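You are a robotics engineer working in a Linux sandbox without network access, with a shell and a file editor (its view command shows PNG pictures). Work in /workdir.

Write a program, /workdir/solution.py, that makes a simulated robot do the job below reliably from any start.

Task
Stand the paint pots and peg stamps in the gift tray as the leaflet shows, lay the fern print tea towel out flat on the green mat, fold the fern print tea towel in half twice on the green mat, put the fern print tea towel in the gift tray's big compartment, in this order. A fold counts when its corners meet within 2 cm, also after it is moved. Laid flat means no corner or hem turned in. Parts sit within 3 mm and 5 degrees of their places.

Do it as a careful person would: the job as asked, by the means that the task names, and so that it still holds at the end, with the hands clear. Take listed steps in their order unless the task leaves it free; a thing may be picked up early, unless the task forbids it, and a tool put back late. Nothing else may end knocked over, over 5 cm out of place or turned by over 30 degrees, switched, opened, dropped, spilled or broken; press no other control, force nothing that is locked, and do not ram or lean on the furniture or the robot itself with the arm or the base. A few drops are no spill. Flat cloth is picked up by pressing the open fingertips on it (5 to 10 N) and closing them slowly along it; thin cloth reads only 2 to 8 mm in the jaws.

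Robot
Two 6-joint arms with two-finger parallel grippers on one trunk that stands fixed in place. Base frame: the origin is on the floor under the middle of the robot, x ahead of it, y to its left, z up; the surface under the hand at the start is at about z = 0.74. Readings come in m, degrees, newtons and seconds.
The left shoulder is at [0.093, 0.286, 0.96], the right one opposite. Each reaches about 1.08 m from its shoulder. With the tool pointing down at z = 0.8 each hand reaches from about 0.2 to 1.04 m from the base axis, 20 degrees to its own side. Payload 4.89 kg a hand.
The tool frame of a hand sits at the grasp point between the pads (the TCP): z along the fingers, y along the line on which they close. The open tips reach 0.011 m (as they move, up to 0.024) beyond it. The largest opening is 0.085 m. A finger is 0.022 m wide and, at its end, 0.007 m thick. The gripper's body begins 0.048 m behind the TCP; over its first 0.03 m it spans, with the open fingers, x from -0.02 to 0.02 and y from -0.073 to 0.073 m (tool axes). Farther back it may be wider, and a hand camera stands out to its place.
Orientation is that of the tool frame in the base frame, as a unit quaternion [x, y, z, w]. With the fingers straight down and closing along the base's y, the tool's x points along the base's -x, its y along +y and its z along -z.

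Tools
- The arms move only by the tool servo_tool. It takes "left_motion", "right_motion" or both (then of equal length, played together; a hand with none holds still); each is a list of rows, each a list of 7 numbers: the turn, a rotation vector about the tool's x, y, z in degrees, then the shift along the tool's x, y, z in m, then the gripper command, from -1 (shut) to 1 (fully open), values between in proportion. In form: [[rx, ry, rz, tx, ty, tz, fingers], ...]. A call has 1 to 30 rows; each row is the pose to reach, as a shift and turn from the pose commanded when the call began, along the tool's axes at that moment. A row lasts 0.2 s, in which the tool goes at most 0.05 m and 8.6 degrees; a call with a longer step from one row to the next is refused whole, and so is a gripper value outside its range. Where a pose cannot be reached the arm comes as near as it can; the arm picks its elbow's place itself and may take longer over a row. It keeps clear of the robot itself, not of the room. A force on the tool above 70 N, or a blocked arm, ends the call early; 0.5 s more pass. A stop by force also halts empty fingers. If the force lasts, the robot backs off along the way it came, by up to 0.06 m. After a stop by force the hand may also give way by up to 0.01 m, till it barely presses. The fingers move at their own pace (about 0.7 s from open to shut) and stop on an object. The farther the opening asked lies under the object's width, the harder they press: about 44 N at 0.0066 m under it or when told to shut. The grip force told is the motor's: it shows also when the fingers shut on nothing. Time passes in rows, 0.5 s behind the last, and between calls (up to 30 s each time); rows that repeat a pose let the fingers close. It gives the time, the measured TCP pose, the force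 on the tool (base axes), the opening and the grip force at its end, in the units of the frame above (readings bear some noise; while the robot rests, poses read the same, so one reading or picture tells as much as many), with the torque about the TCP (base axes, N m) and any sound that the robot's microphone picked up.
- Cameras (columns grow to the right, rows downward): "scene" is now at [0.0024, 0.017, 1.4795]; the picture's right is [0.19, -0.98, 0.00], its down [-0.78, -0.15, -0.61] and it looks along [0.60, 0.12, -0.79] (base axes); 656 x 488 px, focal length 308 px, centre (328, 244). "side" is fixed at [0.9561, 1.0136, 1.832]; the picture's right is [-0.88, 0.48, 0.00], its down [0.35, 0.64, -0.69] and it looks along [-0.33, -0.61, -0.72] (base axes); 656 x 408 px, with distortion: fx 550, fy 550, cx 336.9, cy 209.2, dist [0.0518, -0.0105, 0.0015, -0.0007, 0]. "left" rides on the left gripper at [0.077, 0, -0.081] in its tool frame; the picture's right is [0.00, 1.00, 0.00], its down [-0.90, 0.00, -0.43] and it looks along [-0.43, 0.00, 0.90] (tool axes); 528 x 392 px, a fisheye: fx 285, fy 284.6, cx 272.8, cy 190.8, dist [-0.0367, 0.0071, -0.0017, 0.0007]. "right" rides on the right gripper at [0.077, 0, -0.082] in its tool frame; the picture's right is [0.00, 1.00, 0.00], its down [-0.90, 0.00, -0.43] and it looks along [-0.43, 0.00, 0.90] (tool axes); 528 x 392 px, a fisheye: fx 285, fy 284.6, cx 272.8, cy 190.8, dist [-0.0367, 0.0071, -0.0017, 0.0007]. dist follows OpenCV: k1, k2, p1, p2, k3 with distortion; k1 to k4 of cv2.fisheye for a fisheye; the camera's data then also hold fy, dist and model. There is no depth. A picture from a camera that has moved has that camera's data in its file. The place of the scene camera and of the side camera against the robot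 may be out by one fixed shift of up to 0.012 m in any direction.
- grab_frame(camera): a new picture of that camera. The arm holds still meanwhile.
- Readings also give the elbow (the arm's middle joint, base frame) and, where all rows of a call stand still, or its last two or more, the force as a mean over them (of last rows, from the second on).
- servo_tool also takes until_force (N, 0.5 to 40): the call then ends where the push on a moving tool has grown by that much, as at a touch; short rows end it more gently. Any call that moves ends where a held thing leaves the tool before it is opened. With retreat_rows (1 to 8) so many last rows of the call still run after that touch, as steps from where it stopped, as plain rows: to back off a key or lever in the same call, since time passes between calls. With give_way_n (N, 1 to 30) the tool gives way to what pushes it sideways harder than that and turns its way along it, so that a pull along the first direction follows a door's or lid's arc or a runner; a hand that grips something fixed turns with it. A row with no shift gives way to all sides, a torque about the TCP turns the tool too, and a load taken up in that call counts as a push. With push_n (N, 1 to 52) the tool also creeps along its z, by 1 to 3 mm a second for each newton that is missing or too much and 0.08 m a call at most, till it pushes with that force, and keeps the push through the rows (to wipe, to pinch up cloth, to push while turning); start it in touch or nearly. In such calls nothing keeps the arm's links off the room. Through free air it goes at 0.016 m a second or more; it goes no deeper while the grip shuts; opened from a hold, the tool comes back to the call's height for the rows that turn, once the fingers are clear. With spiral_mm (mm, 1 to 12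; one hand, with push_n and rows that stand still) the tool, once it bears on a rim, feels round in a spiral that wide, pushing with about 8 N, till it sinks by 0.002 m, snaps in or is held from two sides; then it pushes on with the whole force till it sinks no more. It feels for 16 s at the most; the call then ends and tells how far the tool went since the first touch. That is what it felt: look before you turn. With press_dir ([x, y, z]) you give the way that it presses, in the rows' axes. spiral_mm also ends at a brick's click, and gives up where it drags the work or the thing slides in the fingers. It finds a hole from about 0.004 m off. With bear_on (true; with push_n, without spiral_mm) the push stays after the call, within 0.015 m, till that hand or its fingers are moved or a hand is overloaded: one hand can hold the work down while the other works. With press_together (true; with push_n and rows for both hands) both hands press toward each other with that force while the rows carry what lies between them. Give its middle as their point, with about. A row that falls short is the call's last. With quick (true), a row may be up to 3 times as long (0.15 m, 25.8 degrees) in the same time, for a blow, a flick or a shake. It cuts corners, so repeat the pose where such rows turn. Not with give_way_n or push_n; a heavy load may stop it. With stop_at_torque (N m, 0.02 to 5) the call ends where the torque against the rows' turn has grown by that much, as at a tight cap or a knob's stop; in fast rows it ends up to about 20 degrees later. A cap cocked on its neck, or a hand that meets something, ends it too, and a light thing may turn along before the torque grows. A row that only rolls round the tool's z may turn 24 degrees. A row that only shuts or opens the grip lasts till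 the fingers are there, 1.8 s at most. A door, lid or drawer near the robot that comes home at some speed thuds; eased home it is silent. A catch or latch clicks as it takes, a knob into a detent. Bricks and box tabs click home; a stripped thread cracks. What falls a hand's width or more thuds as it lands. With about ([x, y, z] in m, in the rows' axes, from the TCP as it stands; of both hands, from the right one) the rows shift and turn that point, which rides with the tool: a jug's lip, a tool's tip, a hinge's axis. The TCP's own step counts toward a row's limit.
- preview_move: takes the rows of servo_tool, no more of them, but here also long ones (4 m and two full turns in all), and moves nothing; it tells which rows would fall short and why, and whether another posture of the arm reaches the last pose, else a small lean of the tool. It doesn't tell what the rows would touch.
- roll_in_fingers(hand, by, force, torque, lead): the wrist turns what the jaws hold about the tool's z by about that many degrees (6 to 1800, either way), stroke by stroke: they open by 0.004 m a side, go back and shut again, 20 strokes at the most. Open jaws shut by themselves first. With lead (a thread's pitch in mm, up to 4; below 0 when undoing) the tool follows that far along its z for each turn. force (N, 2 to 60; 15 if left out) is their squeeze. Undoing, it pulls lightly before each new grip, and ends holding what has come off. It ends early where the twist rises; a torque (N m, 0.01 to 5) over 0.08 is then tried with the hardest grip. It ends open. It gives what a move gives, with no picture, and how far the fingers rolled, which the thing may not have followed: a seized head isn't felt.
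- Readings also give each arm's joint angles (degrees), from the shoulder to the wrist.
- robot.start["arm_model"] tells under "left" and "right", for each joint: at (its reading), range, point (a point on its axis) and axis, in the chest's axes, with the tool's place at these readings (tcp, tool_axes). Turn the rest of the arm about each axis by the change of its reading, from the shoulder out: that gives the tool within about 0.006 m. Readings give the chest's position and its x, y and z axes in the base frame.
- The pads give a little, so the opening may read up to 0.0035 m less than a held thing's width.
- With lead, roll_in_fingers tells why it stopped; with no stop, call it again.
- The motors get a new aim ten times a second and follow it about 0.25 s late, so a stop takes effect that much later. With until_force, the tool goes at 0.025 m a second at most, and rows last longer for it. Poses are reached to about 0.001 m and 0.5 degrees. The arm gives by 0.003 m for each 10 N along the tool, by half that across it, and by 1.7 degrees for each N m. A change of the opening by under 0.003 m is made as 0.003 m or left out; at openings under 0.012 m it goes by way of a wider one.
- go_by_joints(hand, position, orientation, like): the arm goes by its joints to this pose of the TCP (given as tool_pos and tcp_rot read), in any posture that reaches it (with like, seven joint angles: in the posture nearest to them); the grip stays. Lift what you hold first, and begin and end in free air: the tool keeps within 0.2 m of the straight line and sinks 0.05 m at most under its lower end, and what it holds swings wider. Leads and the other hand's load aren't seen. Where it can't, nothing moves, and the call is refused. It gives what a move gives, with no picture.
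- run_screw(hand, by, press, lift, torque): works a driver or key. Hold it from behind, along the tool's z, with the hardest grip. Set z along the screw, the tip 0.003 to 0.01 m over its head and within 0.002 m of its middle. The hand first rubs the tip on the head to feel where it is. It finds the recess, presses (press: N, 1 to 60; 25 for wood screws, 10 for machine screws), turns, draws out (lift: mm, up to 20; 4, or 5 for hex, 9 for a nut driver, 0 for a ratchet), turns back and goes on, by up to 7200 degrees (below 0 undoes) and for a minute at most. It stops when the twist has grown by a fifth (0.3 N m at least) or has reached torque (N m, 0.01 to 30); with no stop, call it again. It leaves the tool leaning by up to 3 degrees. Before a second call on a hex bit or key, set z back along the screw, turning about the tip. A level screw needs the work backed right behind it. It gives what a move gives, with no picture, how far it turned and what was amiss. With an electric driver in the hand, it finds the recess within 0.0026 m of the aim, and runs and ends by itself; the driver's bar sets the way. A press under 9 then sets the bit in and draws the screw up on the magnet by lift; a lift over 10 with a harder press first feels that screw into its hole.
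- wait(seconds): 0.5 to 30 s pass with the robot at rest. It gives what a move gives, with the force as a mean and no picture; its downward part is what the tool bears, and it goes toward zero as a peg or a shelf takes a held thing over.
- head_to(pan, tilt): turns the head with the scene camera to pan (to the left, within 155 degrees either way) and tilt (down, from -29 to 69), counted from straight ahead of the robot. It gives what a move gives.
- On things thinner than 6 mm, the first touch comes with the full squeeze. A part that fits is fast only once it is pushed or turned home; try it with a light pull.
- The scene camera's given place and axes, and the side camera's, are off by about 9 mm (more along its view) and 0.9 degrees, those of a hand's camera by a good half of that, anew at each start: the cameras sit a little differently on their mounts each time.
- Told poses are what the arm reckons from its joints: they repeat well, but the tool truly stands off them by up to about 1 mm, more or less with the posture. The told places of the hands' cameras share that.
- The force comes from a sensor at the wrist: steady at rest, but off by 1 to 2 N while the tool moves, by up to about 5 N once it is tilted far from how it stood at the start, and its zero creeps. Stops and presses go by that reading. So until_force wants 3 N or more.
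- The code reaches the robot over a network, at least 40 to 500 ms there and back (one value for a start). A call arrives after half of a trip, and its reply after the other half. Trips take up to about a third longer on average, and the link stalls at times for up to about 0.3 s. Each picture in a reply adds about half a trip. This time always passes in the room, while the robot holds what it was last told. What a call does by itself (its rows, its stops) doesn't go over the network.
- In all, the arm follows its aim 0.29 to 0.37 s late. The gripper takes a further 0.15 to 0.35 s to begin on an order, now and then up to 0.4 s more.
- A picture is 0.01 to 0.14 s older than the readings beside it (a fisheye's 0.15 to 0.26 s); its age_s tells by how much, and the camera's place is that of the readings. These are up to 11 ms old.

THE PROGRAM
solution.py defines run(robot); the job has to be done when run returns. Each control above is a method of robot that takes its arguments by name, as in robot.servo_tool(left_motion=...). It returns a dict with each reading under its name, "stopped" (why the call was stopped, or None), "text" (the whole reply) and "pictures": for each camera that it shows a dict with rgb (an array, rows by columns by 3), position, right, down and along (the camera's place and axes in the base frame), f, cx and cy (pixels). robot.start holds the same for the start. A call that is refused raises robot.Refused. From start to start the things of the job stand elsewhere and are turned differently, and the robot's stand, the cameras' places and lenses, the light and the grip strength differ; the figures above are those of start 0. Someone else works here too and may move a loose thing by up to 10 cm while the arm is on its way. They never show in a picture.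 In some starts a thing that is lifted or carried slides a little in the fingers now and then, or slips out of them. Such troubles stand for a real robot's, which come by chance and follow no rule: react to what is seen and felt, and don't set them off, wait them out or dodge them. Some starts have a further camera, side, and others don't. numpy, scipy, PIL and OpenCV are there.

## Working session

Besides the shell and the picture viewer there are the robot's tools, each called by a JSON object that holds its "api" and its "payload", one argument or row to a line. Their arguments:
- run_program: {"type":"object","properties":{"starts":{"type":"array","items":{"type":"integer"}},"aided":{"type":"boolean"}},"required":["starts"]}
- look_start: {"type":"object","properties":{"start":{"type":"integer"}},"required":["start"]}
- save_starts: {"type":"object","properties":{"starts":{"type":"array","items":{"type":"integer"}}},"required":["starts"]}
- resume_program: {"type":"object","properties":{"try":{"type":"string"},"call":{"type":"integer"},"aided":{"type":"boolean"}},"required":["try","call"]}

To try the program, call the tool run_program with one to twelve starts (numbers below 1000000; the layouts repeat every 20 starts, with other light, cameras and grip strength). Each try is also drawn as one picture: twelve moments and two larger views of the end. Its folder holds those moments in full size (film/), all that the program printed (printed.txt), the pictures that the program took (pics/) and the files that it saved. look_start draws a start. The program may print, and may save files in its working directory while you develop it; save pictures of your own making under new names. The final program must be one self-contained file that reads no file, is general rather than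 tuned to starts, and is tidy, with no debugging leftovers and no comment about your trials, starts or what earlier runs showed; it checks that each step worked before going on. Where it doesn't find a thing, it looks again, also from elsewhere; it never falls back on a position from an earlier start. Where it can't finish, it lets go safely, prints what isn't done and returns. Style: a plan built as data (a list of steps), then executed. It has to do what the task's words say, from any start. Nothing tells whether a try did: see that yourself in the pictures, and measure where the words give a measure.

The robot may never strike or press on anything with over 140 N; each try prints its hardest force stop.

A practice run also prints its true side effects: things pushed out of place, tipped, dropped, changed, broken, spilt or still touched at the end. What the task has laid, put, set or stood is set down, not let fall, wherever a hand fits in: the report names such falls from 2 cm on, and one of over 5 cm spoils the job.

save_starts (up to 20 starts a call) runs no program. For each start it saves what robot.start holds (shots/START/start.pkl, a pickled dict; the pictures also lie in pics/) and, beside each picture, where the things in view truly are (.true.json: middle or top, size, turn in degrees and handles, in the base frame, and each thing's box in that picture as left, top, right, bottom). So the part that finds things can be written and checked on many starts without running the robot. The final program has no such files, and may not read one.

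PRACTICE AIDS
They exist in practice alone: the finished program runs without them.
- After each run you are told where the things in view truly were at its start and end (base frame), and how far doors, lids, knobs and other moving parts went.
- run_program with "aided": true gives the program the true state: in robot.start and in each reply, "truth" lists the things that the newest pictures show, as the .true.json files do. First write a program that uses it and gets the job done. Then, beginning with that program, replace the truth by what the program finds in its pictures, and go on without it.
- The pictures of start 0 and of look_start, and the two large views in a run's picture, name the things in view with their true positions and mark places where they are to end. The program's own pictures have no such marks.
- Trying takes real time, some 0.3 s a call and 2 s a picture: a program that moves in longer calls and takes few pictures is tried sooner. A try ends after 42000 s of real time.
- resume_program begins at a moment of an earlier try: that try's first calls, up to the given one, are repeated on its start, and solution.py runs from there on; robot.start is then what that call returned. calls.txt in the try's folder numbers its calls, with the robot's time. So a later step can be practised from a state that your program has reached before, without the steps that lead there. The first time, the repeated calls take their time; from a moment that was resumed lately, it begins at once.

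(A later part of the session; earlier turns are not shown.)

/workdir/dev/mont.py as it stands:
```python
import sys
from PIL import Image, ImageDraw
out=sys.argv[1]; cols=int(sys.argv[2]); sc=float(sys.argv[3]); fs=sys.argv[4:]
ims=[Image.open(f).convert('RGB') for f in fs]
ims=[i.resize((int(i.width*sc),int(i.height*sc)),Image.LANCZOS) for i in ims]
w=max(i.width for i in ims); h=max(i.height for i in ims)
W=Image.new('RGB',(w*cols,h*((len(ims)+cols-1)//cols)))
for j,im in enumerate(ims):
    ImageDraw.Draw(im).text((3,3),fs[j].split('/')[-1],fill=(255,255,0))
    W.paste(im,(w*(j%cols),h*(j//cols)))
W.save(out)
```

View /workdir/dev/m.png

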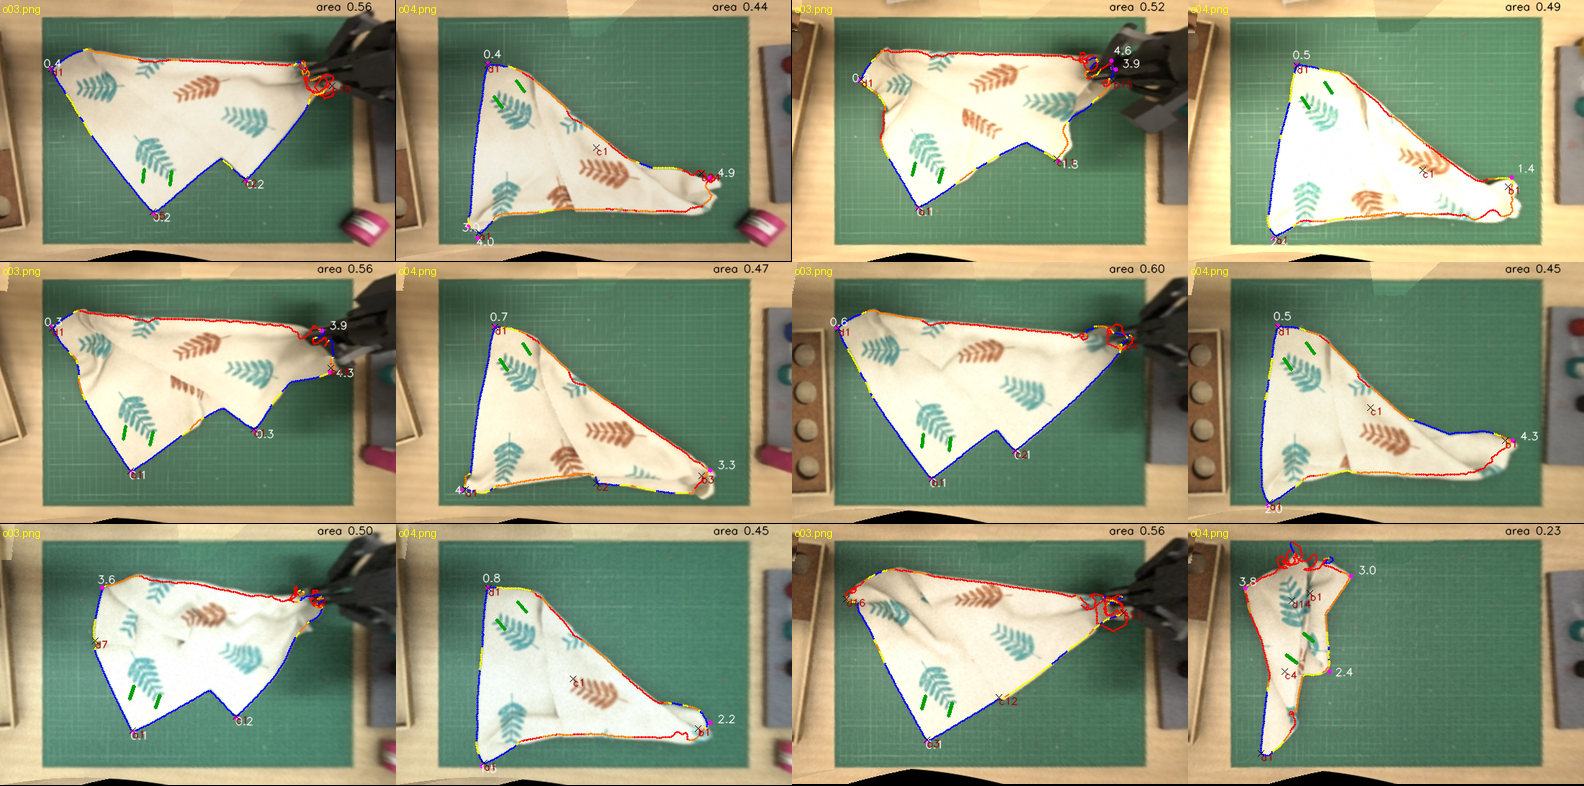

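```bash
cd /workdir; diff /tmp/src_065/j_cloth.py src/j_cloth.py; diff /tmp/src_065/k_spread.py src/k_spread.py; for d in runs/065_start*; do python dev/fs.py $d | head -1 | sed 's/^\(.*start[0-9]*:\).*\(|c[0-9]* o01\)/\1 \2/' | cut -c1-900; done
```

```text
6a7
> DEPTH = 0.062  # from a corner to a pinch that spares it
8c9
< EMPTY = 0.0015  # shut fingers that read less hold no cloth
---
> EMPTY = 0.0008  # shut fingers that read less hold no cloth
28,30c29,30
<         """A pinch whose ridge runs toward the corner's tip, and so leaves no flap."""
<         depth = np.clip(0.03 / np.tan(np.radians(corner.angle / 2)), 0.034, 0.06)
<         return cls(corner.tip + depth * corner.inward, left_of(corner.inward), corner.inward, centred=True)
---
>         """A pinch well inside a corner, so that its tip isn't creased."""
>         return cls(corner.tip + DEPTH * corner.inward, left_of(corner.inward), corner.inward, centred=True)
159a160,171
>     def iron(self, grips):
>         """Presses the fingertips on the cloth and opens them, so that the outer one strokes a corner flat."""
>         rig, tracks = self.rig, {}
>         for hand in sorted(grips):
>             self.approach(hand, grips[hand], self.stance(hand, grips[hand]))
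>         self.press(grips, PRESS)
>         for hand, grip in grips.items():
>             tracks[hand] = [(rig.aim[hand][0] + at((grip.span - opening) / 2 * grip.inward, tip_reach(opening) - tip_reach(grip.span)),
>                              rig.aim[hand][1], opening) for opening in np.linspace(grip.span, 0.076, 15)[1:]]
>         rig.play(tracks, push_n=PRESS)
>         self.release(*grips, opening=0.076)
> 
168c180
<     def clasp(self, spots, way):
---
>     def clasp(self, spots, way, overhang=0.024):
180c192
<             if rig.go(hand, jaw(0.03, 0.1, 0.07)):
---
>             if rig.go(hand, jaw(overhang + 0.006, 0.1, 0.07)):
182c194
<             poses = [jaw(0.035, -0.028, 0.07), jaw(0.008, -0.028, 0.07), jaw(0.006, -0.012, 0.07), jaw(0.004, 0.003, 0.07)]
---
>             poses = [jaw(overhang + 0.011, -0.028, 0.07), jaw(0.008, -0.028, 0.07), jaw(0.006, -0.012, 0.07), jaw(0.004, 0.003, 0.07)]
49c49
<             cost = self.doubt(corner) + min(abs(length - 0.39) / 0.04, 1.5 + abs(length - 0.26) / 0.04)
---
>             cost = self.doubt(corner) + min(abs(length - 0.375) / 0.04, 1.5 + abs(length - 0.245) / 0.04)
91c91
<         if self.cloth.hoist() < 0.32:
---
>         if self.cloth.hoist() < 0.3:
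97c97
<         self.cloth.lay_out(1, 0.265, [0.1, 0.0])
---
>         self.cloth.lay_out(1, 0.255, [0.09, 0.0])
105c105
<         if spread > 0.41:
---
>         if spread > 0.378:
107,108c107,108
<         elif spread > 0.29:
<             cloth.lay_out(-1, 0.275, [-0.155, 0.0])
---
>         elif spread > 0.265:
>             cloth.lay_out(-1, 0.255, [-0.125, 0.0])
065_start40: te?! teal pot didn't get the? ye pi bl gr rex bl found7 max1mm/0deg/-1z t395
065_start41: te? ye?^ pi^ bl gr re. bl found7 max2mm/0deg/-1z t460
065_start43: te? ye pi^ bl. gr...... rex bl? found7 max1mm/0deg/-1zx t486
065_start44: te? ye! yellow pot didn't get t? pi^ bl gr re bl found7 max1mm/0deg/-1z t426
065_start46: te? ye pi?^ bl gr re! red stamp didn't get th?^ bl found5 max1mm/0deg/-1z t464
065_start47: te? ye! yellow pot didn't get t? pi bl gr re. blx found7 max2mm/0deg/-1z t422
065_start50: te? ye^ pi?^ bl! blue pot didn't get the? grx re bl found7 max2mm/0deg/-1zx t539
065_start53: te? ye pi^ bl gr re. bl?! black stamp didn't get ?! black stamp didn't get ?^ found7 max1mm/0deg/-1z t495
065_start56: te? ye pi^ bl gr re bl found7 max2mm/0deg/-1z t486
065_start57: te?! teal pot didn't get the? ye! yellow pot didn't get t?^ pi! pink pot didn't get the?^ bl! blue pot didn't get the? gr! green stamp didn't get ?. re! red stamp didn't get th? bl! black stamp didn't get ?. found7 max2mm/0deg/-1z t606
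```

```bash
cd /workdir; for d in runs/065_start*; do echo $d; python dev/fs.py $d | tail -n +2 | sed 's/clasp\[[^]]*\]\[[^]]*\][^|]*//g' | cut -c1-1000; done
```

```text
runs/065_start40
   |c228 o01 .23 L3d hang |c243 o02 .32 R3b diag s402> |c268 o03 .64 L3a hem  s401< |c294 o04 .87 (410 190 435 290) R3c L2d LAY s349> |c323 o05 1.00 (424 280 429 292) R2c L3d LAY s346> |c352 o06 1.00 (426 282 433 292) R3c L3d LAY s346> |c381 o07 1.01 (426 281 430 292) R3c L3d LAY s347> |c410 o08 1.00 (427 281 434 293) R3c L2d LAY s347> |c439 o09 1.01 (427 282 430 291) L3a hang |c454 o10 .31 R3c diag s483> |c479 o11 .47 L2d hem  s367< |c505 o12 .47 L40d |c521 o13 .47 L3a hang |c536 o14 .33 R5c diag s464> |c561 o15 .42 L2d hem  s329< |c587 o16 .63 L3a hang |c602 o17 .40 R3c diag s504> |c626 o18 .56 L3d hem  s370< |c652 o19 .96 (427 282 408 291) R2b L3a LAY s361> |c681 o20 .98 (422 288 428 293) FLAT
   L3d R4c s403 |c714 o21 .50 F[19 12] clasp[2,4] |c733 o22 .28 F[27 36 24 12 47 18]REJ FAILED the corners of the fold don't put |c740 o23 .28 t1368
   |c746 o24 .28 L3d hang RuntimeError: CAPPED
runs/065_start41
   |c249 o01 .24 L4d hang |c264 o02 .31 R3b diag s392> |c289 o03 .45 L3c hem  s224< |c314 o04 .71 R2d hem  s359< |c340 o05 .96 (433 286 401 292) R40a L41b |c359 o06 .95 (412 286 418 288) R3a L3b LAY s347> |c388 o07 1.00 (433 293 431 292) FLAT
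   L3b R4d s409 |c421 o08 .47 F[6 24] clasp[5,11] |c440 o09 .24 F[29 12 6 22 32 11] found7 max2mm/0deg/-1zx clasp[4] STOW[17 16 6 9 18 14]True END t913
runs/065_start43
   |c283 o01 .24 L4d hang |c298 o02 .37 R3b diag s391> |c323 o03 .42 L3c hem  s230< |c348 o04 .65 R3a hem  s504> |c372 o05 .51 L2b hem  s364< |c398 o06 .87 (398 254 434 254) R2d L2c LAY s381> |c427 o07 .90 (433 261 419 250) L2b R2a LAY s346< |c456 o08 .99 (431 286 432 288) FLAT
   L3c R2d s409 |c489 o09 .50 F[9 9] clasp[5,4] |c509 o10 .26 F[12 16 11 9 13 19] found6 max1mm/0deg/-1zx clasp[12] STOW[10 14 23 28 19 33]True END t992
runs/065_start44
   |c229 o01 .24 L4d hang |c244 o02 .33 R3b diag s403> |c269 o03 .53 L3a hem  s300< |c295 o04 .41 L3d hang |c310 o05 .24 R3b diag s344> |c335 o06 .91 (424 191 396 256) |c344 o07 .92 (424 193 394 256) L40a R40b |c363 o08 .92 (424 193 397 261) L3a R3b LAY s346< |c392 o09 1.00 (430 286 420 285) L40a R40b |c411 o10 .98 (410 276 424 286) L2a R3b LAY s345< |c440 o11 .99 (430 273 424 281) L40a R40b |c459 o12 .99 (414 276 425 283) L19a R18b LAY !empty! towel isn't in fing |c480 o13 .99 (414 282 424 283) L3a R3b LAY s346< |c509 o14 .99 (428 272 424 281) R3c L2d LAY s355> |c538 o15 .99 (431 285 422 290) FLAT
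   L3a R4b s408 |c571 o16 .50 F[29 51]REJ FAILED the corners of the fold don't put |c578 o17 .50 t1087
   |c584 o18 .50 R40a |c601 o19 .50 L2d hang |c616 o20 .30 R4c diag s469> |c641 o21 .59 L3d hem  s381< |c667 o22 .65 L3a hang |c682 o23 .34 R3c diag s498> |c707 o24 .47 L2d hem  s366< |c733 o25 .87 (427 272 399 290) RuntimeError: CAPPED
runs/065_start46
   |c254 o01 .24 L11d hang |c269 o02 .38 R2b diag !empty hang |c291 o03 .36 R2b diag s446> |c316 o04 .59 L3a hem  !empty hang |c338 o05 .36 R8c diag s468> |c363 o06 .48 L7d hem  s338< |c389 o07 .43 L4a hang !slip |c406 o08 .20 R8b hang |c422 o09 .41 L2d diag s433> |c447 o10 .56 R3c hem  s371< |c473 o11 .95 (428 269 410 270) L3d R3c LAY s346< |c502 o12 .98 (428 272 416 271) L2d R2c LAY s360< |c531 o13 .97 (429 274 415 271) L3d R3c LAY s354< |c560 o14 .94 (429 275 421 248) L4d R3c LAY s346< |c589 o15 .99 (428 275 421 260) L3d R3c LAY s347< |c618 o16 .99 (428 275 422 261) R3c hang |c634 o17 .39 L3a diag s488> |c659 o18 .46 R2b hem  s370< |c685 o19 .48 R3c hang |c701 o20 .34 L4a diag s487> RuntimeError: CAPPED
runs/065_start47
   |c234 o01 .26 L4d hang |c249 o02 .35 R3b diag !empty hang |c271 o03 .39 R4b diag s381> |c296 o04 .62 L3a hem  s399< |c322 o05 .60 L2d hang !slip |c338 o06 .19 R10a hang |c354 o07 .34 L2c diag s440> |c379 o08 .54 R40d |c395 o09 .54 R3d hem  s347< |c421 o10 .96 (424 273 419 284) R2a L3b LAY s362> |c450 o11 .99 (428 283 436 289) FLAT
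   L3b R4d s411 |c483 o12 .49 F[9 5]REJ FAILED the corners of the fold don't put |c490 o13 .49 t921
   |c496 o14 .49 L4b hang |c511 o15 .35 R3a diag s471> |c536 o16 .51 L2b hem  s399< |c562 o17 .64 L3c hang |c577 o18 .35 R3a diag s497> |c602 o19 .54 L3b hem  s363< |c628 o20 .93 (402 286 420 270) R2d L3c LAY s348> |c657 o21 .94 (427 288 414 260) L3b R3a LAY s362< |c686 o22 .97 (431 289 426 271) L10b R2a LAY !empty! towel isn't in fing hang |c710 o23 .41 R2d diag !empty hang |c730 o24 .41 RuntimeError: CAPPED RuntimeError: CAPPED
runs/065_start50
   |c258 o01 .24 L4d hang |c273 o02 .32 R2b diag s433> |c298 o03 .59 L2a hem  !empty hang |c318 o04 .45 R2c diag s495> |c343 o05 .51 L2d hem  !empty hang |c362 o06 .32 L4a diag s464> |c387 o07 .53 R40b |c403 o08 .52 R2d hang |c421 o09 .28 L3c diag s387> |c446 o10 .28 R4a hem  s426> |c471 o11 .59 L3c hem  s483> |c496 o12 .47 R40d |c512 o13 .47 R2b hem  !empty hang |c532 o14 .28 R6a diag s494> |c557 o15 .41 L2b hem  s350< |c583 o16 .38 L2b hang |c598 o17 .24 R3a diag s400> |c623 o18 .45 L2c hem  s433> |c648 o19 .31 R2a hem  RuntimeError: CAPPED
runs/065_start53
   |c282 o01 .24 L4d hang |c297 o02 .38 R40b |c313 o03 .38 R2b diag !empty hang |c332 o04 .40 R40b put |c353 o05 .16 L4c hang |c368 o06 .20 R4b diag s207 hang |c391 o07 .54 L2d diag s452> |c416 o08 .53 R2c hem  s370< |c442 o09 .95 (426 259 423 293) R3b L2a LAY s367> |c471 o10 .99 (416 284 434 293) L40d R40c |c490 o11 .98 (426 283 399 292) L2d R2c LAY s346< |c519 o12 1.00 (425 278 434 293) L3d R2c LAY s363< |c548 o13 .99 (425 278 427 293) L2d R2c LAY s348< |c577 o14 .99 (426 276 426 294) L2d R2c LAY s361< |c606 o15 1.00 (425 283 430 293) L2d hang |c621 o16 .51 R40b |c637 o17 .51 R2b diag s493> |c662 o18 .54 L3a hem  s358< |c688 o19 .42 L3a hang |c703 o20 .36 R8c diag s471> FAILED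 the towel doesn't lie flat put t1394
   RuntimeError: CAPPED
runs/065_start56
   |c224 o01 .24 L5d hang |c239 o02 .36 R2b diag !empty hang |c261 o03 .36 R3b diag s371> |c286 o04 .50 L3c hem  s249< |c311 o05 .66 R3a hem  s505> |c335 o06 .55 L3b hem  s371< |c361 o07 .97 (417 279 413 276) L3b R3a LAY s347< |c390 o08 1.00 (432 285 413 275) L2b R3a LAY s346< |c419 o09 1.00 (434 287 413 274) L2b R3a LAY s346< |c448 o10 1.00 (433 288 414 276) L3b R3a LAY s346< |c477 o11 1.01 (433 289 414 277) L3b R3a LAY s346< |c506 o12 1.00 (434 287 415 274) L3c hang |c521 o13 .39 R3a diag s504> |c545 o14 .53 L2b hem  s376< |c571 o15 .84 R2d L3c LAY s356> |c600 o16 .96 (433 285 429 250) L2b R2a LAY s345< RuntimeError: CAPPED
runs/065_start57
   |c314 o01 .31 R2c hang |c330 o02 .34 L3a diag s397> |c355 o03 .60 R2b hem  s364< |c381 o04 .70 L3a R2b LAY s366< |c410 o05 .94 (428 294 435 253) R2c L2d LAY s356> |c439 o06 .97 (433 291 422 248) L2a R2b LAY s352< |c468 o07 .98 (420 296 433 278) R2c L2d LAY s347> |c497 o08 1.00 (432 291 429 287) FLAT
   L3a R3c s414 |c530 o09 .51 F[26 10]REJ FAILED the corners of the fold don't put |c537 o10 .51 t1085
   |c543 o11 .47 !shift L40b |c553 o12 .48 L2d hang |c568 o13 .28 R3c diag s483> |c593 o14 .53 L2d hem  s377< |c619 o15 .55 R3c hang |c635 o16 .36 L2a diag s486> |c660 o17 .51 R2d hem  s219< |c685 o18 .82 L3c hem  RuntimeError: CAPPED
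```

```bash
cd /workdir; for s in 42 52 55; do echo == $s; awk '/START/{f=1} f' runs/066_start$s/log.txt | grep -E "swing|release|FOLD|CLASP|shift|stop" | tail -n 27 | cut -c1-215; done
```

```text
== 42
[ 673.6 c331] FOLD ab 434 cd 435 bc 21 da 5 ac 437 bd 432 [135.8 136.7 432.1 441.5] [2.4 2.8 1.4 4.5] a(909,114,4) b(475,108,14) c(472,110,-7) d(907,111,1)
[ 694.7 c336] CLASP [0.0029, 0.0032] ['c [8, -1, -24]', 'c [-114, 2, -24]'] a(904,114,4) b(478,109,25) c(477,106,25) d(902,111,1)
[ 698.5 c338] s21 swing tip [382.9  97.3   9.3] [2.5, 3.2] a(784,130,4) b(373,108,31) c(372,105,32) d(782,127,1)
[ 701.9 c340] s22 swing tip [478.2  97.9 108.8] [2.5, 3.2] a(784,130,4) b(473,110,132) c(472,106,133) d(782,127,1)
[ 705.0 c342] s23 swing tip [572.8  98.3 172.9] [2.5, 3.2] a(784,130,4) b(574,110,196) c(573,107,197) d(782,127,1)
[ 705.0 c343]    shift [-15.2  14.2]
[ 705.0 c344]    shift [-9.5 15.8]
[ 709.2 c346] s24 swing tip [658.1 109.2  97.2] [2.5, 3.2] a(784,130,4) b(665,121,119) c(664,118,121) d(782,127,1)
[ 712.0 c348] s25 swing tip [714.2 114.   40.6] [2.5, 3.2] a(784,130,4) b(724,126,61) c(724,122,63) d(782,127,1)
[ 714.3 c350] s26 swing tip [747.5 114.1  17.9] [2.5, 3.6] a(786,131,4) b(759,126,37) c(760,123,40) d(784,128,1)
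[ 718.9 c353] s27 release tip [777.7 115.   71.8] [30.2, 30.2] a(786,130,2) b(776,130,4) c(774,128,12) d(784,128,1)
[ 734.9 c361] FOLD ab 10 cd 15 bc 8 da 3 ac 16 bd 9 [135.4 138.7 220.4 221.8] [3.7 2.8 2.2 4. ] a(786,130,2) b(776,130,4) c(774,128,12) d(784,128,1)
[ 739.2 c363]    shift [0.9 0.8]
[ 743.4 c365]    stop: stopped in row 4 (left hand): touch  ([0.6233, 0.0535, 0.7596], [-0.6, 0.0, 2.3], 0.0756)
[ 752.3 c370] s28 release tip [511.4  35.   63. ] [75.2, 30.2] a(676,112,2) b(666,111,4) c(664,110,12) d(674,110,1)
[ 764.3 c374] CLASP [0.0086, 0.0302] ['c [72, 129, 93]', 'c [-67, 458, 196]'] a(664,110,2) b(654,109,4) c(652,108,12) d(662,108,1)
[ 767.8 c376] s29 swing tip [521.2  35.5  93.4] [7.2, 30.2] a(638,111,2) b(628,111,4) c(627,109,10) d(636,109,1)
[ 771.3 c378] s30 swing tip [596.1  35.7 257. ] [7.2, 30.2] a(587,109,84) b(598,100,94) c(614,111,100) d(574,95,80)
[ 776.0 c380] s31 swing tip [798.  349.6 256.9] [6.8, 30.2] a(726,334,85) b(735,339,93) c(726,357,97) d(741,317,81)
[ 778.9 c382] s32 swing tip [798.  349.5 195. ] [6.8, 30.2] a(727,325,23) b(735,332,31) c(727,351,35) d(742,309,20)
[ 781.8 c384] s33 swing tip [785.9 426.5 186.8] [6.8, 30.2] a(717,366,25) b(727,401,23) c(719,423,25) d(733,363,18)
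[ 784.3 c386] s34 swing tip [779.5 467.1 162.6] [6.8, 30.2] a(712,375,29) b(722,405,10) c(713,421,7) d(727,367,33)
[ 787.0 c388] s35 swing tip [773.6 504.1 112.2] [6.8, 30.2] a(711,393,8) b(719,409,8) c(707,421,6) d(727,385,11)
[ 789.5 c390] s36 swing tip [770.4 524.5  65.5] [6.8, 30.2] a(711,392,8) b(719,409,8) c(707,421,6) d(727,385,11)
[ 792.6 c392] s37 swing tip [760.6 586.1  19.9] [6.8, 30.2] a(713,409,9) b(718,421,8) c(709,428,6) d(729,403,11)
[ 796.8 c395] s38 release tip [756.  615.2  83.4] [23.8, 30.2] a(713,409,9) b(718,421,8) c(709,428,6) d(729,403,11)
[ 800.3 c397] FOLD ab 13 cd 32 bc 12 da 17 ac 20 bd 21 [135.4 138.7 220.4 221.8] [3.7 2.8 2.2 4. ] a(713,409,9) b(718,421,8) c(709,428,6) d(729,403,11)
== 52
[ 558.0 c335] s20 release tip [817.8 -68.7  71.2] [26.0, 26.5] a(860,77,2) b(426,68,17) c(421,72,-6) d(856,76,1)
[ 569.1 c343] FOLD ab 434 cd 435 bc 24 da 4 ac 439 bd 430 [135.7 136.4 435.6 436.5] [3.7 1.4 4.5 7.1] a(860,77,2) b(426,68,17) c(421,72,-6) d(856,76,1)
[ 592.8 c348] CLASP [0.0036, 0.0031] ['b [10, 1, -23]', 'c [-115, 2, -24]'] a(856,79,2) b(429,70,24) c(427,68,24) d(854,76,1)
[ 594.8 c350] s21 swing tip [368.6  58.9  12. ] [3.1, 3.1] a(779,75,2) b(360,69,33) c(358,67,34) d(777,73,1)
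[ 597.2 c352] s22 swing tip [463.7  59.7 108.6] [3.1, 3.1] a(779,75,2) b(459,70,131) c(457,68,133) d(777,73,1)
[ 599.5 c354] s23 swing tip [557.8  60.7 172.7] [3.1, 3.1] a(779,75,2) b(559,71,195) c(558,69,198) d(777,73,1)
[ 599.5 c355]    shift [-7.8 -1.3]
[ 599.5 c356]    shift [-6.5 -0.4]
[ 601.9 c358] s24 swing tip [647.2  61.2  97.1] [3.1, 3.1] a(779,75,2) b(654,72,117) c(654,70,121) d(777,73,1)
[ 603.8 c360] s25 swing tip [705.3  61.7  40.6] [3.1, 3.1] a(779,75,2) b(716,73,60) c(716,71,63) d(778,73,1)
[ 605.3 c362] s26 swing tip [739.5  62.1  17.9] [3.1, 3.1] a(779,75,2) b(752,73,36) c(753,71,40) d(778,73,1)
[ 609.4 c366] s27 release tip [762.   63.4  60.1] [29.9, 30.4] a(780,76,2) b(769,77,3) c(768,76,9) d(778,73,1)
[ 621.8 c374] FOLD ab 11 cd 13 bc 6 da 4 ac 14 bd 10 [137.7 138.3 218.6 224.1] [2.5 3.8 3.9 4.3] a(780,76,2) b(769,77,3) c(768,76,9) d(778,73,1)
[ 624.3 c376]    shift [0.8 1. ]
[ 635.6 c383] s28 release tip [462.2  -0.7  62.9] [75.1, 30.4] a(631,66,2) b(619,67,3) c(618,67,9) d(629,64,1)
[ 646.2 c387] CLASP [0.0088, 0.0304] ['c [68, 128, 97]', 'c [-71, 518, 198]'] a(619,67,2) b(607,67,3) c(605,67,9) d(617,64,1)
[ 648.3 c389] s29 swing tip [471.1  -0.2  93.6] [8.1, 30.4] a(591,68,2) b(580,68,3) c(579,68,8) d(590,65,1)
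[ 651.2 c391] s30 swing tip [546.1  -0.1 257.3] [8.1, 30.4] a(547,65,81) b(550,63,94) c(564,73,100) d(547,57,78)
[ 655.4 c393] s31 swing tip [711.7 252.5 257.3] [6.5, 30.4] a(659,223,81) b(660,227,91) c(649,247,95) d(667,222,79)
[ 657.5 c395] s32 swing tip [711.8 252.6 195.3] [6.5, 30.4] a(658,225,19) b(660,229,29) c(649,249,33) d(666,225,17)
[ 659.5 c397] s33 swing tip [687.7 326.8 187.1] [6.5, 30.4] a(639,258,24) b(640,268,34) c(619,327,26) d(652,260,16)
[ 661.2 c399] s34 swing tip [675.  366.  162.7] [6.5, 30.4] a(638,256,27) b(638,273,33) c(618,342,6) d(652,255,22)
[ 663.1 c401] s35 swing tip [663.5 401.7 112.3] [6.5, 30.4] a(634,271,12) b(638,286,12) c(613,333,6) d(647,273,30)
[ 664.8 c403] s36 swing tip [657.  421.3  65.5] [6.5, 30.4] a(634,273,13) b(639,287,13) c(613,332,6) d(648,272,30)
[ 667.0 c405] s37 swing tip [637.8 480.4  20.1] [6.8, 30.4] a(626,298,11) b(630,310,9) c(611,325,6) d(641,296,7)
[ 670.0 c408] s38 release tip [628.6 508.7  83.5] [23.7, 30.4] a(627,298,11) b(630,310,9) c(611,325,6) d(641,297,7)
[ 672.6 c410] FOLD ab 13 cd 41 bc 24 da 15 ac 32 bd 17 [137.7 138.3 218.6 224.1] [2.5 3.8 3.9 4.3] a(627,298,11) b(630,310,9) c(611,325,6) d(641,297,7)
== 55
[ 741.6 c419] s18 swing tip [766.8 102.3 102.5] [3.1, 2.9] a(783,113,1) b(349,117,1) c(344,103,1) d(771,105,1)
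[ 744.6 c421] s19 swing tip [766.8  -0.2  34.9] [3.1, 2.9] a(782,110,2) b(348,110,6) c(341,97,1) d(778,104,1)
[ 746.3 c423] s20 swing tip [766.9 -35.2  18.1] [3.1, 2.9] a(782,81,2) b(348,81,6) c(341,70,1) d(778,76,1)
[ 748.0 c425] s21 swing tip [743.  -40.2  13.3] [3.1, 2.9] a(759,74,2) b(324,77,5) c(323,71,-5) d(755,70,1)
[ 751.3 c428] s22 release tip [742.9 -69.9  76.8] [26.0, 25.5] a(758,73,2) b(324,77,4) c(323,71,-7) d(754,69,1)
[ 762.0 c436] FOLD ab 434 cd 431 bc 13 da 6 ac 435 bd 430 [142.5 149.6 425.2 448.2] [ 4.2 10.4  3.3  3.5] a(758,73,2) b(324,77,4) c(323,71,-7) d(754,69,1)
[ 785.4 c441] CLASP [0.0029, 0.0023] ['c [4, -1, -24]', 'c [-119, 0, -25]'] a(751,73,1) b(326,72,28) c(328,67,24) d(749,67,1)
[ 787.5 c443] s23 swing tip [268.6  63.7  11.8] [2.9, 2.3] a(676,65,1) b(257,72,37) c(257,67,33) d(674,59,1)
[ 790.0 c445] s24 swing tip [363.5  63.7 108.9] [2.9, 2.3] a(676,65,1) b(357,73,136) c(357,68,133) d(674,59,1)
[ 792.2 c447] s25 swing tip [458.1  63.7 173.1] [2.9, 2.3] a(676,65,1) b(459,73,200) c(457,68,198) d(674,59,1)
[ 792.2 c448]    shift [-7.5 -7.7]
[ 792.2 c449]    shift [-10.3  -7.7]
[ 794.6 c451] s26 swing tip [546.9  58.2  97.4] [2.9, 2.3] a(676,65,1) b(555,67,123) c(553,62,121) d(674,59,1)
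[ 796.5 c453] s27 swing tip [605.   55.8  40.6] [2.9, 2.3] a(676,65,1) b(617,64,65) c(615,59,64) d(674,59,1)
[ 797.9 c455] s28 swing tip [639.4  55.7  18. ] [2.9, 2.3] a(681,64,1) b(653,64,41) c(652,59,40) d(679,57,1)
[ 800.8 c458] s29 release tip [674.2  55.7  78.4] [29.9, 30.4] a(682,68,1) b(675,69,2) c(670,67,7) d(681,59,1)
[ 813.1 c466] FOLD ab 7 cd 15 bc 7 da 9 ac 13 bd 12 [148.8 152.5 218.4 224.4] [3.2 5.4 5.5 5.3] a(682,68,1) b(675,69,2) c(670,67,7) d(681,59,1)
[ 815.6 c468]    shift [1.7 1.1]
[ 826.7 c475] s30 release tip [362.3  -0.6  63.8] [75.1, 30.4] a(530,69,1) b(523,70,2) c(518,68,7) d(529,61,1)
[ 837.4 c479] CLASP [0.0099, 0.0304] ['c [70, 127, 102]', 'd [-87, 411, 205]'] a(521,70,1) b(513,71,2) c(506,70,6) d(521,62,1)
[ 839.6 c481] s31 swing tip [370.7   0.3  93.3] [6.5, 30.4] a(494,73,1) b(487,74,2) c(480,74,7) d(493,65,1)
[ 842.4 c483] s32 swing tip [445.7   0.4 257. ] [6.5, 30.4] a(428,81,86) b(448,68,87) c(452,76,103) d(414,58,82)
[ 847.2 c485] s33 swing tip [375.9 566.3 255.4] [6.5, 30.4] a(379,628,81) b(377,617,83) c(393,624,97) d(345,630,86)
[ 849.0 c487] s34 swing tip [376.  566.  195.5] [6.5, 30.4] a(375,628,20) b(374,617,23) c(390,623,36) d(343,628,25)
    cloth.swing(rim + along * depth * way, TRAY_RIM - TABLE + height * depth, lean=lean, step=0.015)
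  File "solution.py", line 2260, in swing
    def swing(self, *a, **k): _swing(self, *a, **k); note(self, 'swing')
```

```bash
cd /workdir; python dev/mont.py dev/m.png 4 0.8 runs/066_start45/o15.png runs/066_start45/o16.png runs/066_start58/o15.png runs/066_start58/o16.png runs/066_start42/o13.png runs/066_start42/o14.png runs/066_start54/o20.png runs/066_start55/o19.png; for s in 45 58; do echo == $s; awk '/START/{f=1} f' runs/066_start$s/log.txt | grep -E "START|pinch|stretch|swing|release|FOLD|CLASP|shift|stop" | head -n 22 | cut -c1-200; done
```

```text
== 45
[ 637.8 c328] START ab 433 cd 436 bc 293 da 292 ac 527 bd 521 a(805,288,5) b(804,-145,1) c(511,-149,1) d(513,287,1)
[ 642.1 c330]    shift [ 0.2 -0.4]
[ 646.2 c332]    shift [ 0.9 -0.6]
[ 661.8 c337] pinch left [658.1 271.5] yaw 90 tilt 0 w 0.0028 took 24 d [-18, 115, 2]
[ 661.8 c337] pinch right [ 657.6 -130.3] yaw 90 tilt 0 w 0.0028 took 24 b [18, -115, 1]
[ 663.4 c339] s09 swing tip [658.  271.1  25.1] [2.8, 2.8] a(773,288,5) b(770,-147,1) c(543,-149,1) d(545,288,1)
[ 665.6 c340]    stop: stopped in row 5 (left hand): touch  ([0.6576, 0.2766, 0.7889], [-0.3, -2.6, -1.9], 0.0028) ([0.6574, -0.136, 0.7896], [0.8, 2.4, -0.9], 0.0028)
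[ 666.8 c342] stretch 0.401 -> 0.409 of 0.426 [0.0028, 0.0028] ['a [-10, -109, 20]', 'c [13, 110, 25]']
[ 669.6 c344] s11 swing tip [657.8 274.8 152.5] [2.8, 2.8] a(662,288,32) b(658,-146,33) c(656,-149,32) d(656,288,33)
[ 672.9 c346] s12 swing tip [404.7 275.3 152.3] [2.8, 2.8] a(403,288,32) b(402,-146,33) c(400,-149,33) d(398,288,32)
[ 675.8 c348] s13 swing tip [404.9 275.2  24.9] [2.8, 2.8] a(409,288,-95) b(406,-147,-94) c(404,-149,-95) d(404,288,-95)
[ 680.1 c350] s14 swing tip [612.3 275.5  18.2] [2.8, 2.8] a(503,290,1) b(502,-146,4) c(499,-147,6) d(500,288,4)
[ 683.4 c352] s15 swing tip [637.4 275.6 157.5] [2.8, 2.8] a(637,288,37) b(631,-145,39) c(629,-148,38) d(630,289,37)
[ 688.0 c354] s16 swing tip [866.8 125.7 157.9] [2.8, 2.8] a(878,119,37) b(445,122,38) c(445,123,37) d(881,126,37)
[ 690.4 c356] s17 swing tip [866.6 104.  102.5] [2.8, 2.8] a(876,103,1) b(448,100,1) c(445,108,1) d(879,113,1)
[ 694.0 c358] s18 swing tip [867.    1.7  35. ] [2.8, 2.8] a(880,102,1) b(474,35,1) c(447,109,1) d(881,112,1)
[ 696.2 c360] s19 swing tip [867.  -33.3  18. ] [2.8, 2.8] a(880,74,1) b(488,10,1) c(446,79,1) d(881,84,1)
[ 698.6 c362] s20 swing tip [843.  -38.5  13. ] [2.8, 2.8] a(857,71,1) b(465,4,1) c(425,74,-4) d(858,79,2)
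[ 702.4 c365] s21 release tip [817.4 -68.2  70.8] [25.5, 25.5] a(855,71,1) b(464,4,1) c(424,74,-4) d(855,78,2)
[ 716.3 c373] FOLD ab 397 cd 431 bc 81 da 7 ac 431 bd 398 [147.1 148.7 429.8 439.1] [6.4 1.5 4.8 4.7] a(855,71,1) b(464,4,1) c(424,74,-4) d(855,78,2)
[ 742.0 c378] CLASP [0.0021, 0.0037] ['c [12, -1, -21]', 'b [-57, -13, 15]'] a(852,72,1) b(461,1,1) c(429,74,23) d(852,79,2)
[ 744.8 c380] s22 swing tip [371.8  60.5   9.7] [2.1, 3.2] a(783,66,1) b(375,23,-47) c(363,73,29) d(781,72,1)
== 58
[ 600.8 c326] START ab 434 cd 435 bc 293 da 292 ac 526 bd 521 a(773,153,1) b(804,-280,1) c(512,-304,1) d(482,130,4)
[ 605.0 c328]    shift [ 0.2 -0.4]
[ 609.0 c330]    shift [ 0.3 -1.5]
[ 621.5 c335] pinch left [628.6 126.4] yaw 95 tilt 0 w 0.0038 took 21 a [-19, -111, 2]
[ 621.5 c335] pinch right [ 658.3 -276.7] yaw 94 tilt 0 w 0.008 took 21 b [14, -114, 2]
[ 623.0 c337] s09 swing tip [628.7 126.   26. ] [3.5, 3.5] a(729,156,1) b(767,-278,1) c(546,-302,1) d(516,133,4)
[ 624.9 c338]    stop: stopped in row 4 (left hand): touch  ([0.6281, 0.1296, 0.7902], [-0.3, -2.5, -0.1], 0.0035) ([0.659, -0.28, 0.7897], [-0.7, 3.1, 0.1], 0.0035)
[ 625.8 c340] stretch 0.403 -> 0.407 of 0.428 [0.0035, 0.0035] ['a [-20, -103, 26]', 'b [8, -108, 25]']
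[ 628.4 c342] s11 swing tip [628.3 127.6 152.5] [3.5, 3.5] a(631,147,40) b(657,-286,49) c(656,-292,32) d(624,141,39)
[ 632.1 c344] s12 swing tip [405.7 123.8 152.5] [3.5, 3.5] a(408,143,40) b(405,-291,49) c(406,-296,33) d(400,137,39)
[ 634.7 c346] s13 swing tip [405.6 123.8  25. ] [3.5, 3.5] a(408,143,-87) b(409,-291,-79) c(409,-296,-95) d(401,137,-88)
[ 639.4 c348] s14 swing tip [613.1 123.8  17.9] [3.5, 3.5] a(510,142,1) b(514,-293,5) c(499,-298,5) d(499,135,5)
[ 642.5 c350] s15 swing tip [638.2 123.6 157.4] [3.5, 3.5] a(640,142,45) b(641,-291,51) c(643,-295,38) d(631,136,43)
[ 646.9 c352] s16 swing tip [866.1 122.2 157.4] [3.5, 3.5] a(884,123,45) b(450,118,48) c(446,118,37) d(880,132,43)
[ 649.0 c354] s17 swing tip [866.2 102.3 102.4] [3.5, 3.5] a(883,105,1) b(452,97,1) c(445,111,1) d(880,112,1)
[ 652.4 c356] s18 swing tip [866.2  -0.2  34.9] [3.5, 3.5] a(883,65,1) b(453,94,3) c(447,108,3) d(880,106,1)
[ 654.3 c358] s19 swing tip [866.2 -35.1  17.9] [3.5, 3.5] a(883,38,1) b(451,66,4) c(445,80,4) d(879,80,1)
[ 656.5 c360] s20 swing tip [842.2 -40.1  13.1] [3.5, 3.5] a(861,33,1) b(430,64,-2) c(424,78,-3) d(857,74,1)
[ 660.0 c363] s21 release tip [816.6 -69.5  70.7] [26.2, 26.2] a(861,33,1) b(430,64,1) c(425,78,-1) d(857,72,1)
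[ 672.3 c371] FOLD ab 432 cd 432 bc 15 da 39 ac 438 bd 427 [139.1 149.4 417.6 445.4] [1.1 7.1 8.8 6.1] a(861,33,1) b(430,64,1) c(425,78,-1) d(857,72,1)
[ 697.1 c376] CLASP [0.0035, 0.0035] ['b [-2, -1, -13]', 'b [-111, 5, -9]'] a(855,31,1) b(435,63,14) c(431,79,19) d(851,69,1)
[ 699.8 c378] s22 swing tip [370.9  66.3  12.1] [1.9, 3.5] a(782,28,1) b(365,64,23) c(363,80,29) d(779,64,1)
```

View /workdir/dev/m.png

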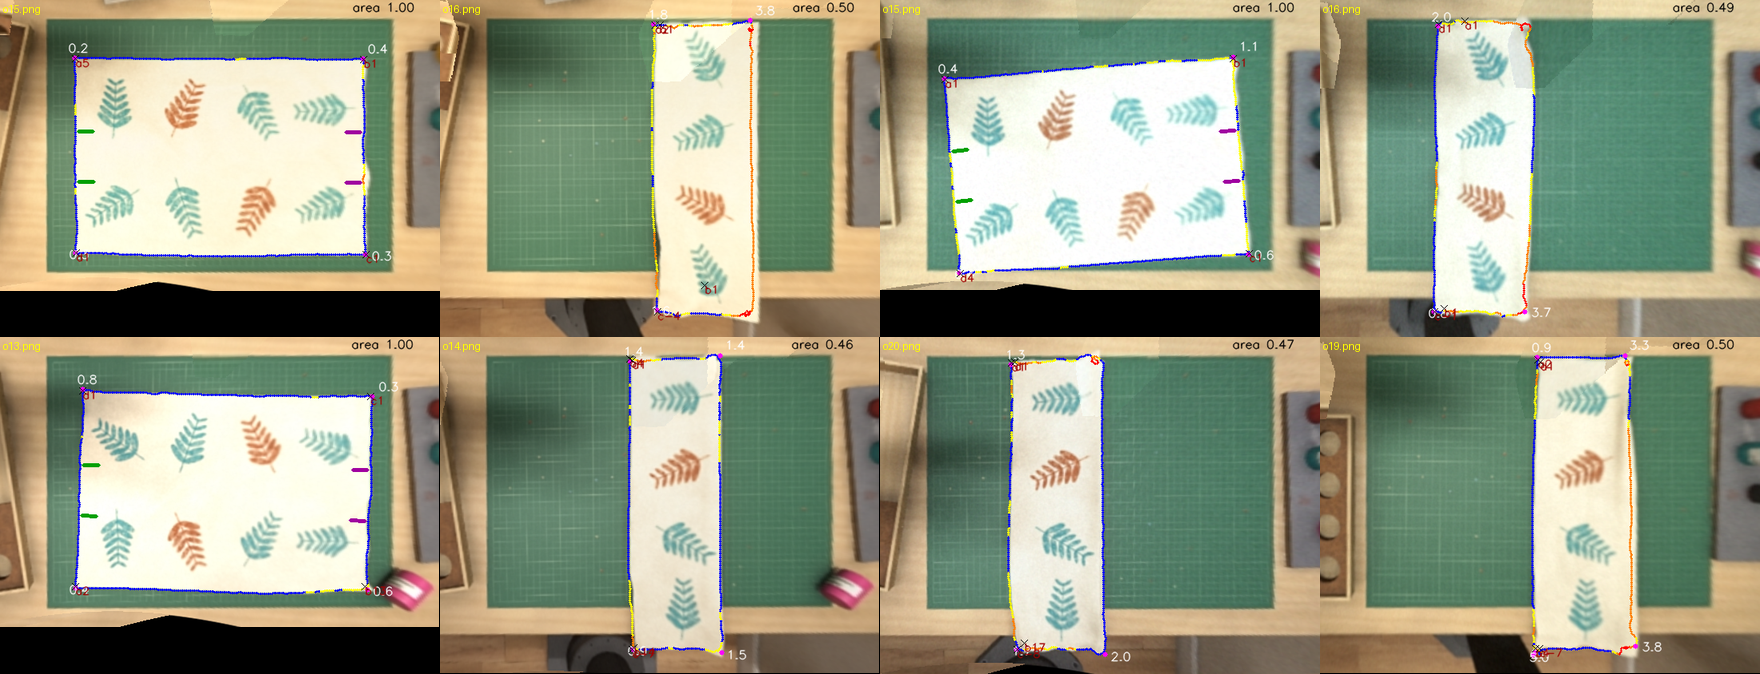

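```bash
cd /workdir; grep -n -B6 -A3 -E "stop: .*(force|70|block)" runs/066_start55/log.txt | cut -c1-260 | head -40; grep -n -E "COMPARTMENT|TRAY_|half" src/f_tray.py src/a_head.py | head -20; cat src/c_rig.py | sed -n 1,156p
```

```text
209-[ 667.0 c364]    pic p097_left
210-[ 667.0 c364] IRONED 1 took 17 a(416,293,3) b(409,-140,5) c(703,-144,1) d(713,290,2)
211-[ 670.6 c366]    pic p098_left
212-[ 670.6 c366]    shift [7.5 5.4]
213-[ 674.0 c368]    pic p099_right
214-[ 674.0 c368]    shift [2.1 8.9]
215:[ 679.0 c372]    stop: stopped in row 2 (left hand): the force on the tool passed its limit at 83 N (the readings are from after the stop)  ([0.4544, 0.2623, 0.7654], [-0.1, 0.0, 0.7], 0.0213) ([0.4498, -0.0997, 0.7656], [0.5, -0.1, 1.6], 0.0208)
216-[ 682.2 c375]    pic p100_right
217-[ 682.2 c376]    pic p101_left
218-[ 682.2 c376] IRONED -1 took 15 a(414,294,3) b(408,-141,5) c(703,-144,1) d(712,290,4)
src/f_tray.py:4:TRAY_FLOOR = TABLE + 0.006
src/f_tray.py:5:TRAY_RIM = TABLE + 0.028
src/f_tray.py:6:TRAY_HALF = np.array([0.13, 0.16])
src/f_tray.py:7:COMPARTMENT = np.array([0.0, -0.06])
src/f_tray.py:8:COMPARTMENT_HALF = np.array([0.125, 0.095])
src/f_tray.py:21:        super().__init__(centre, yaw, TRAY_HALF, TRAY_RIM)
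src/f_tray.py:66:            beyond = np.linalg.norm(picture.on_plane(picture.project(rim), TRAY_FLOOR) - centre, axis=1) - radius
src/f_tray.py:67:            floor = at(centre + (radius - 0.0003) * spokes, TRAY_FLOOR + 0.0005)
# ---------------------------------------------------------------- the robot

class Arm:
    """Kinematics of one arm, to tell beforehand which poses it reaches."""

    def __init__(self, model, chest):
        self.chest = np.array(chest, float)
        self.moving = [i for i, axis in enumerate(model["axis"]) if np.any(axis)]
        self.zero = np.array(model["at"], float)[self.moving]
        self.limits = np.array(model["range"], float)[self.moving]
        self.points = np.array(model["point"], float)[self.moving]
        self.axes = np.array([unit(model["axis"][i]) for i in self.moving])
        self.tcp = np.array(model["tcp"], float)
        self.tool_axes = Rotation.from_matrix(np.array(model["tool_axes"], float).T).as_matrix()

    def forward(self, angles):
        turns = Rotation.from_rotvec(self.axes * (angles - self.zero)[:, None], degrees=True).as_matrix()
        axes, shift, joints, lines = np.eye(3), self.chest, [], []
        for point, axis, step in zip(self.points, self.axes, turns):
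            joints.append(axes @ point + shift)
            lines.append(axes @ axis)
            axes = axes @ step
            shift = joints[-1] - axes @ point
        return axes @ self.tcp + shift, axes @ self.tool_axes, np.array(joints), np.array(lines)

    def solve(self, place, axes, seed):
        """Joint angles for a pose in the posture of seed, or None."""
        angles = np.array(seed, float)
        for _ in range(60):
            tcp, tool_axes, joints, lines = self.forward(angles)
            error = np.r_[place - tcp, 0.3 * Rotation.from_matrix(axes @ tool_axes.T).as_rotvec()]
            if np.linalg.norm(error) < 3e-4:
                return angles
            jacobian = np.r_[np.cross(lines, tcp - joints).T, 0.3 * lines.T]
            step = np.degrees(np.linalg.solve(jacobian.T @ jacobian + 1e-4 * np.eye(6), jacobian.T @ error))
            angles += step * min(1.0, 20 / np.abs(step).max())
        return None

    def room(self, angles):
        """Degrees left before a joint's end, a stretched elbow or a straight wrist."""
        if angles is None:
            return -90.0
        ends = np.minimum(angles - self.limits[:, 0], self.limits[:, 1] - angles).min()
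        return float(min(ends, angles[2] - 12, angles[4] - 15, 165 - angles[4]))


class Rig:
    """Moves the hands to poses in the base frame and takes pictures."""

    def __init__(self, robot):
        self.robot = robot
        self.reading = robot.start
        self.arms = {h: Arm(robot.start["arm_model"][h], robot.start["chest position"]) for h in HANDS}
        self.aim = {h: self.pose(h) for h in HANDS}
        self.opening = {h: WIDE for h in HANDS}
        self.mount = {h: np.zeros(6) for h in HANDS}
        self.balance = {h: np.ones(3) for h in HANDS}

    def pose(self, hand):
        return (np.array(self.reading[hand + "_tool_pos"], float),
                Rotation.from_quat(self.reading[hand + "_tcp_rot"]).as_matrix())

    def width(self, hand):
        return self.reading[hand + "_grip_width"]

    def torque(self, hand, lever):
        """The torque on the tool about a point that lies by lever from the TCP."""
        return np.array(self.reading[hand + "_wrist_torque"]) - np.cross(lever, self.reading[hand + "_wrist_force"])

    def room(self, hand, place, axes):
        arm = self.arms[hand]
        return arm.room(arm.solve(np.asarray(place, float), axes, arm.zero))

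    def picture(self, hand):
        picture = Picture(self.robot.grab_frame(camera=hand)["pictures"][hand], self.mount[hand], self.balance[hand])
        picture.hide_gripper(*self.pose(hand), self.width(hand))
        return picture

    def play(self, tracks, **options):
        """Sends each hand through its list of (place, axes, opening); gives why it stopped, or None."""
        length = max(len(track) for track in tracks.values())
        tracks = {h: track + track[-1:] * (length - len(track)) for h, track in tracks.items()}
        for first in range(0, length, 30):
            motions = {}
            for hand, track in tracks.items():
                origin, frame = self.aim[hand]
                motions[hand + "_motion"] = [
                    np.r_[Rotation.from_matrix(frame.T @ axes).as_rotvec(degrees=True), frame.T @ (place - origin),
                          np.clip(2 * opening / WIDE - 1, -1, 1)].tolist()
                    for place, axes, opening in track[first:first + 30]]
            try:
                self.reading = self.robot.servo_tool(**motions, **options)
            except self.robot.Refused as refusal:
                raise Trouble(f"a move was refused ({refusal})") from refusal
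            stopped = self.reading["stopped"]
            for hand, track in tracks.items():
                place, axes, self.opening[hand] = track[first:first + 30][-1]
                if not stopped and "push_n" not in options and distance(self.pose(hand)[0], place) > 0.012:
                    stopped = "fell short"
            for hand, track in tracks.items():
                self.follow(hand, *track[first:first + 30][-1][:2], bool(stopped or "push_n" in options))
            if stopped:
                return stopped
        return None

    def follow(self, hand, place, axes, cut_short):
        """Keeps the record of the commanded pose, from which rows count, in line with the readings."""
        now, now_axes = self.pose(hand)
        twist = Rotation.from_matrix(axes.T @ now_axes).as_rotvec()
        twist_share = 1.0 if np.linalg.norm(twist) > np.radians(1.2) else 0.0 if cut_short else 0.25
        share = 1.0 if cut_short or distance(now, place) > 0.002 else 0.25
        self.aim[hand] = (place + share * (now - place), axes @ Rotation.from_rotvec(twist_share * twist).as_matrix())

    def track(self, hand, poses, step=0.045, rows=1):
        """Rows along straight legs through (place, axes, opening) poses; None keeps a value."""
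        (place, axes), opening, track = self.aim[hand], self.opening[hand], []
        for pose in poses:
            pose = tuple(pose) + (None,) * (3 - len(pose))
            goal = place if pose[0] is None else np.asarray(pose[0], float)
            goal_axes = axes if pose[1] is None else pose[1]
            opening = opening if pose[2] is None else pose[2]
            angle = 10 * Rotation.from_matrix(axes.T @ between(axes, goal_axes, 0.1)).magnitude()
            count = int(max(rows, np.ceil(distance(goal, place) / step), np.ceil(angle / 0.135)))
            track += [(place + (goal - place) * k / count, between(axes, goal_axes, k / count), opening)
                      for k in range(1, count + 1)]
            place, axes = goal, goal_axes
        return track

    def go(self, hand, *poses, step=0.045, rest=0, **options):
        """Moves one hand through the poses and rests for some rows."""
        track = self.track(hand, poses, step)
        return self.play({hand: track + track[-1:] * rest}, **options)

    def poise(self, hand, place):
        """Moves a hand to a place, and makes up for what the readings show it to be off."""
        for _ in range(3):
            stopped = self.go(hand, (place,), step=0.02, rest=2)
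            if stopped or distance(self.pose(hand)[0][:2], place[:2]) < 0.0004:
                return stopped
            self.aim[hand] = self.pose(hand)[0], self.aim[hand][1]
        return None

    def grip(self, hand, opening):
        return self.go(hand, (None, None, opening))

    def rise(self, hand, z, **options):
        place = self.aim[hand][0]
        return self.go(hand, (at(place, z),), **options) if place[2] < z - 0.001 else None

    def move(self, step=0.045, rest=0, options=None, **goals):
        """Moves the hands together, each to a (place, axes, opening), and rests for some rows."""
        rows = max(len(self.track(h, [goal], step)) for h, goal in goals.items())
        tracks = {h: self.track(h, [goal], step, rows) for h, goal in goals.items()}
        return self.play({h: t + t[-1:] * rest for h, t in tracks.items()}, **(options or {}))
```

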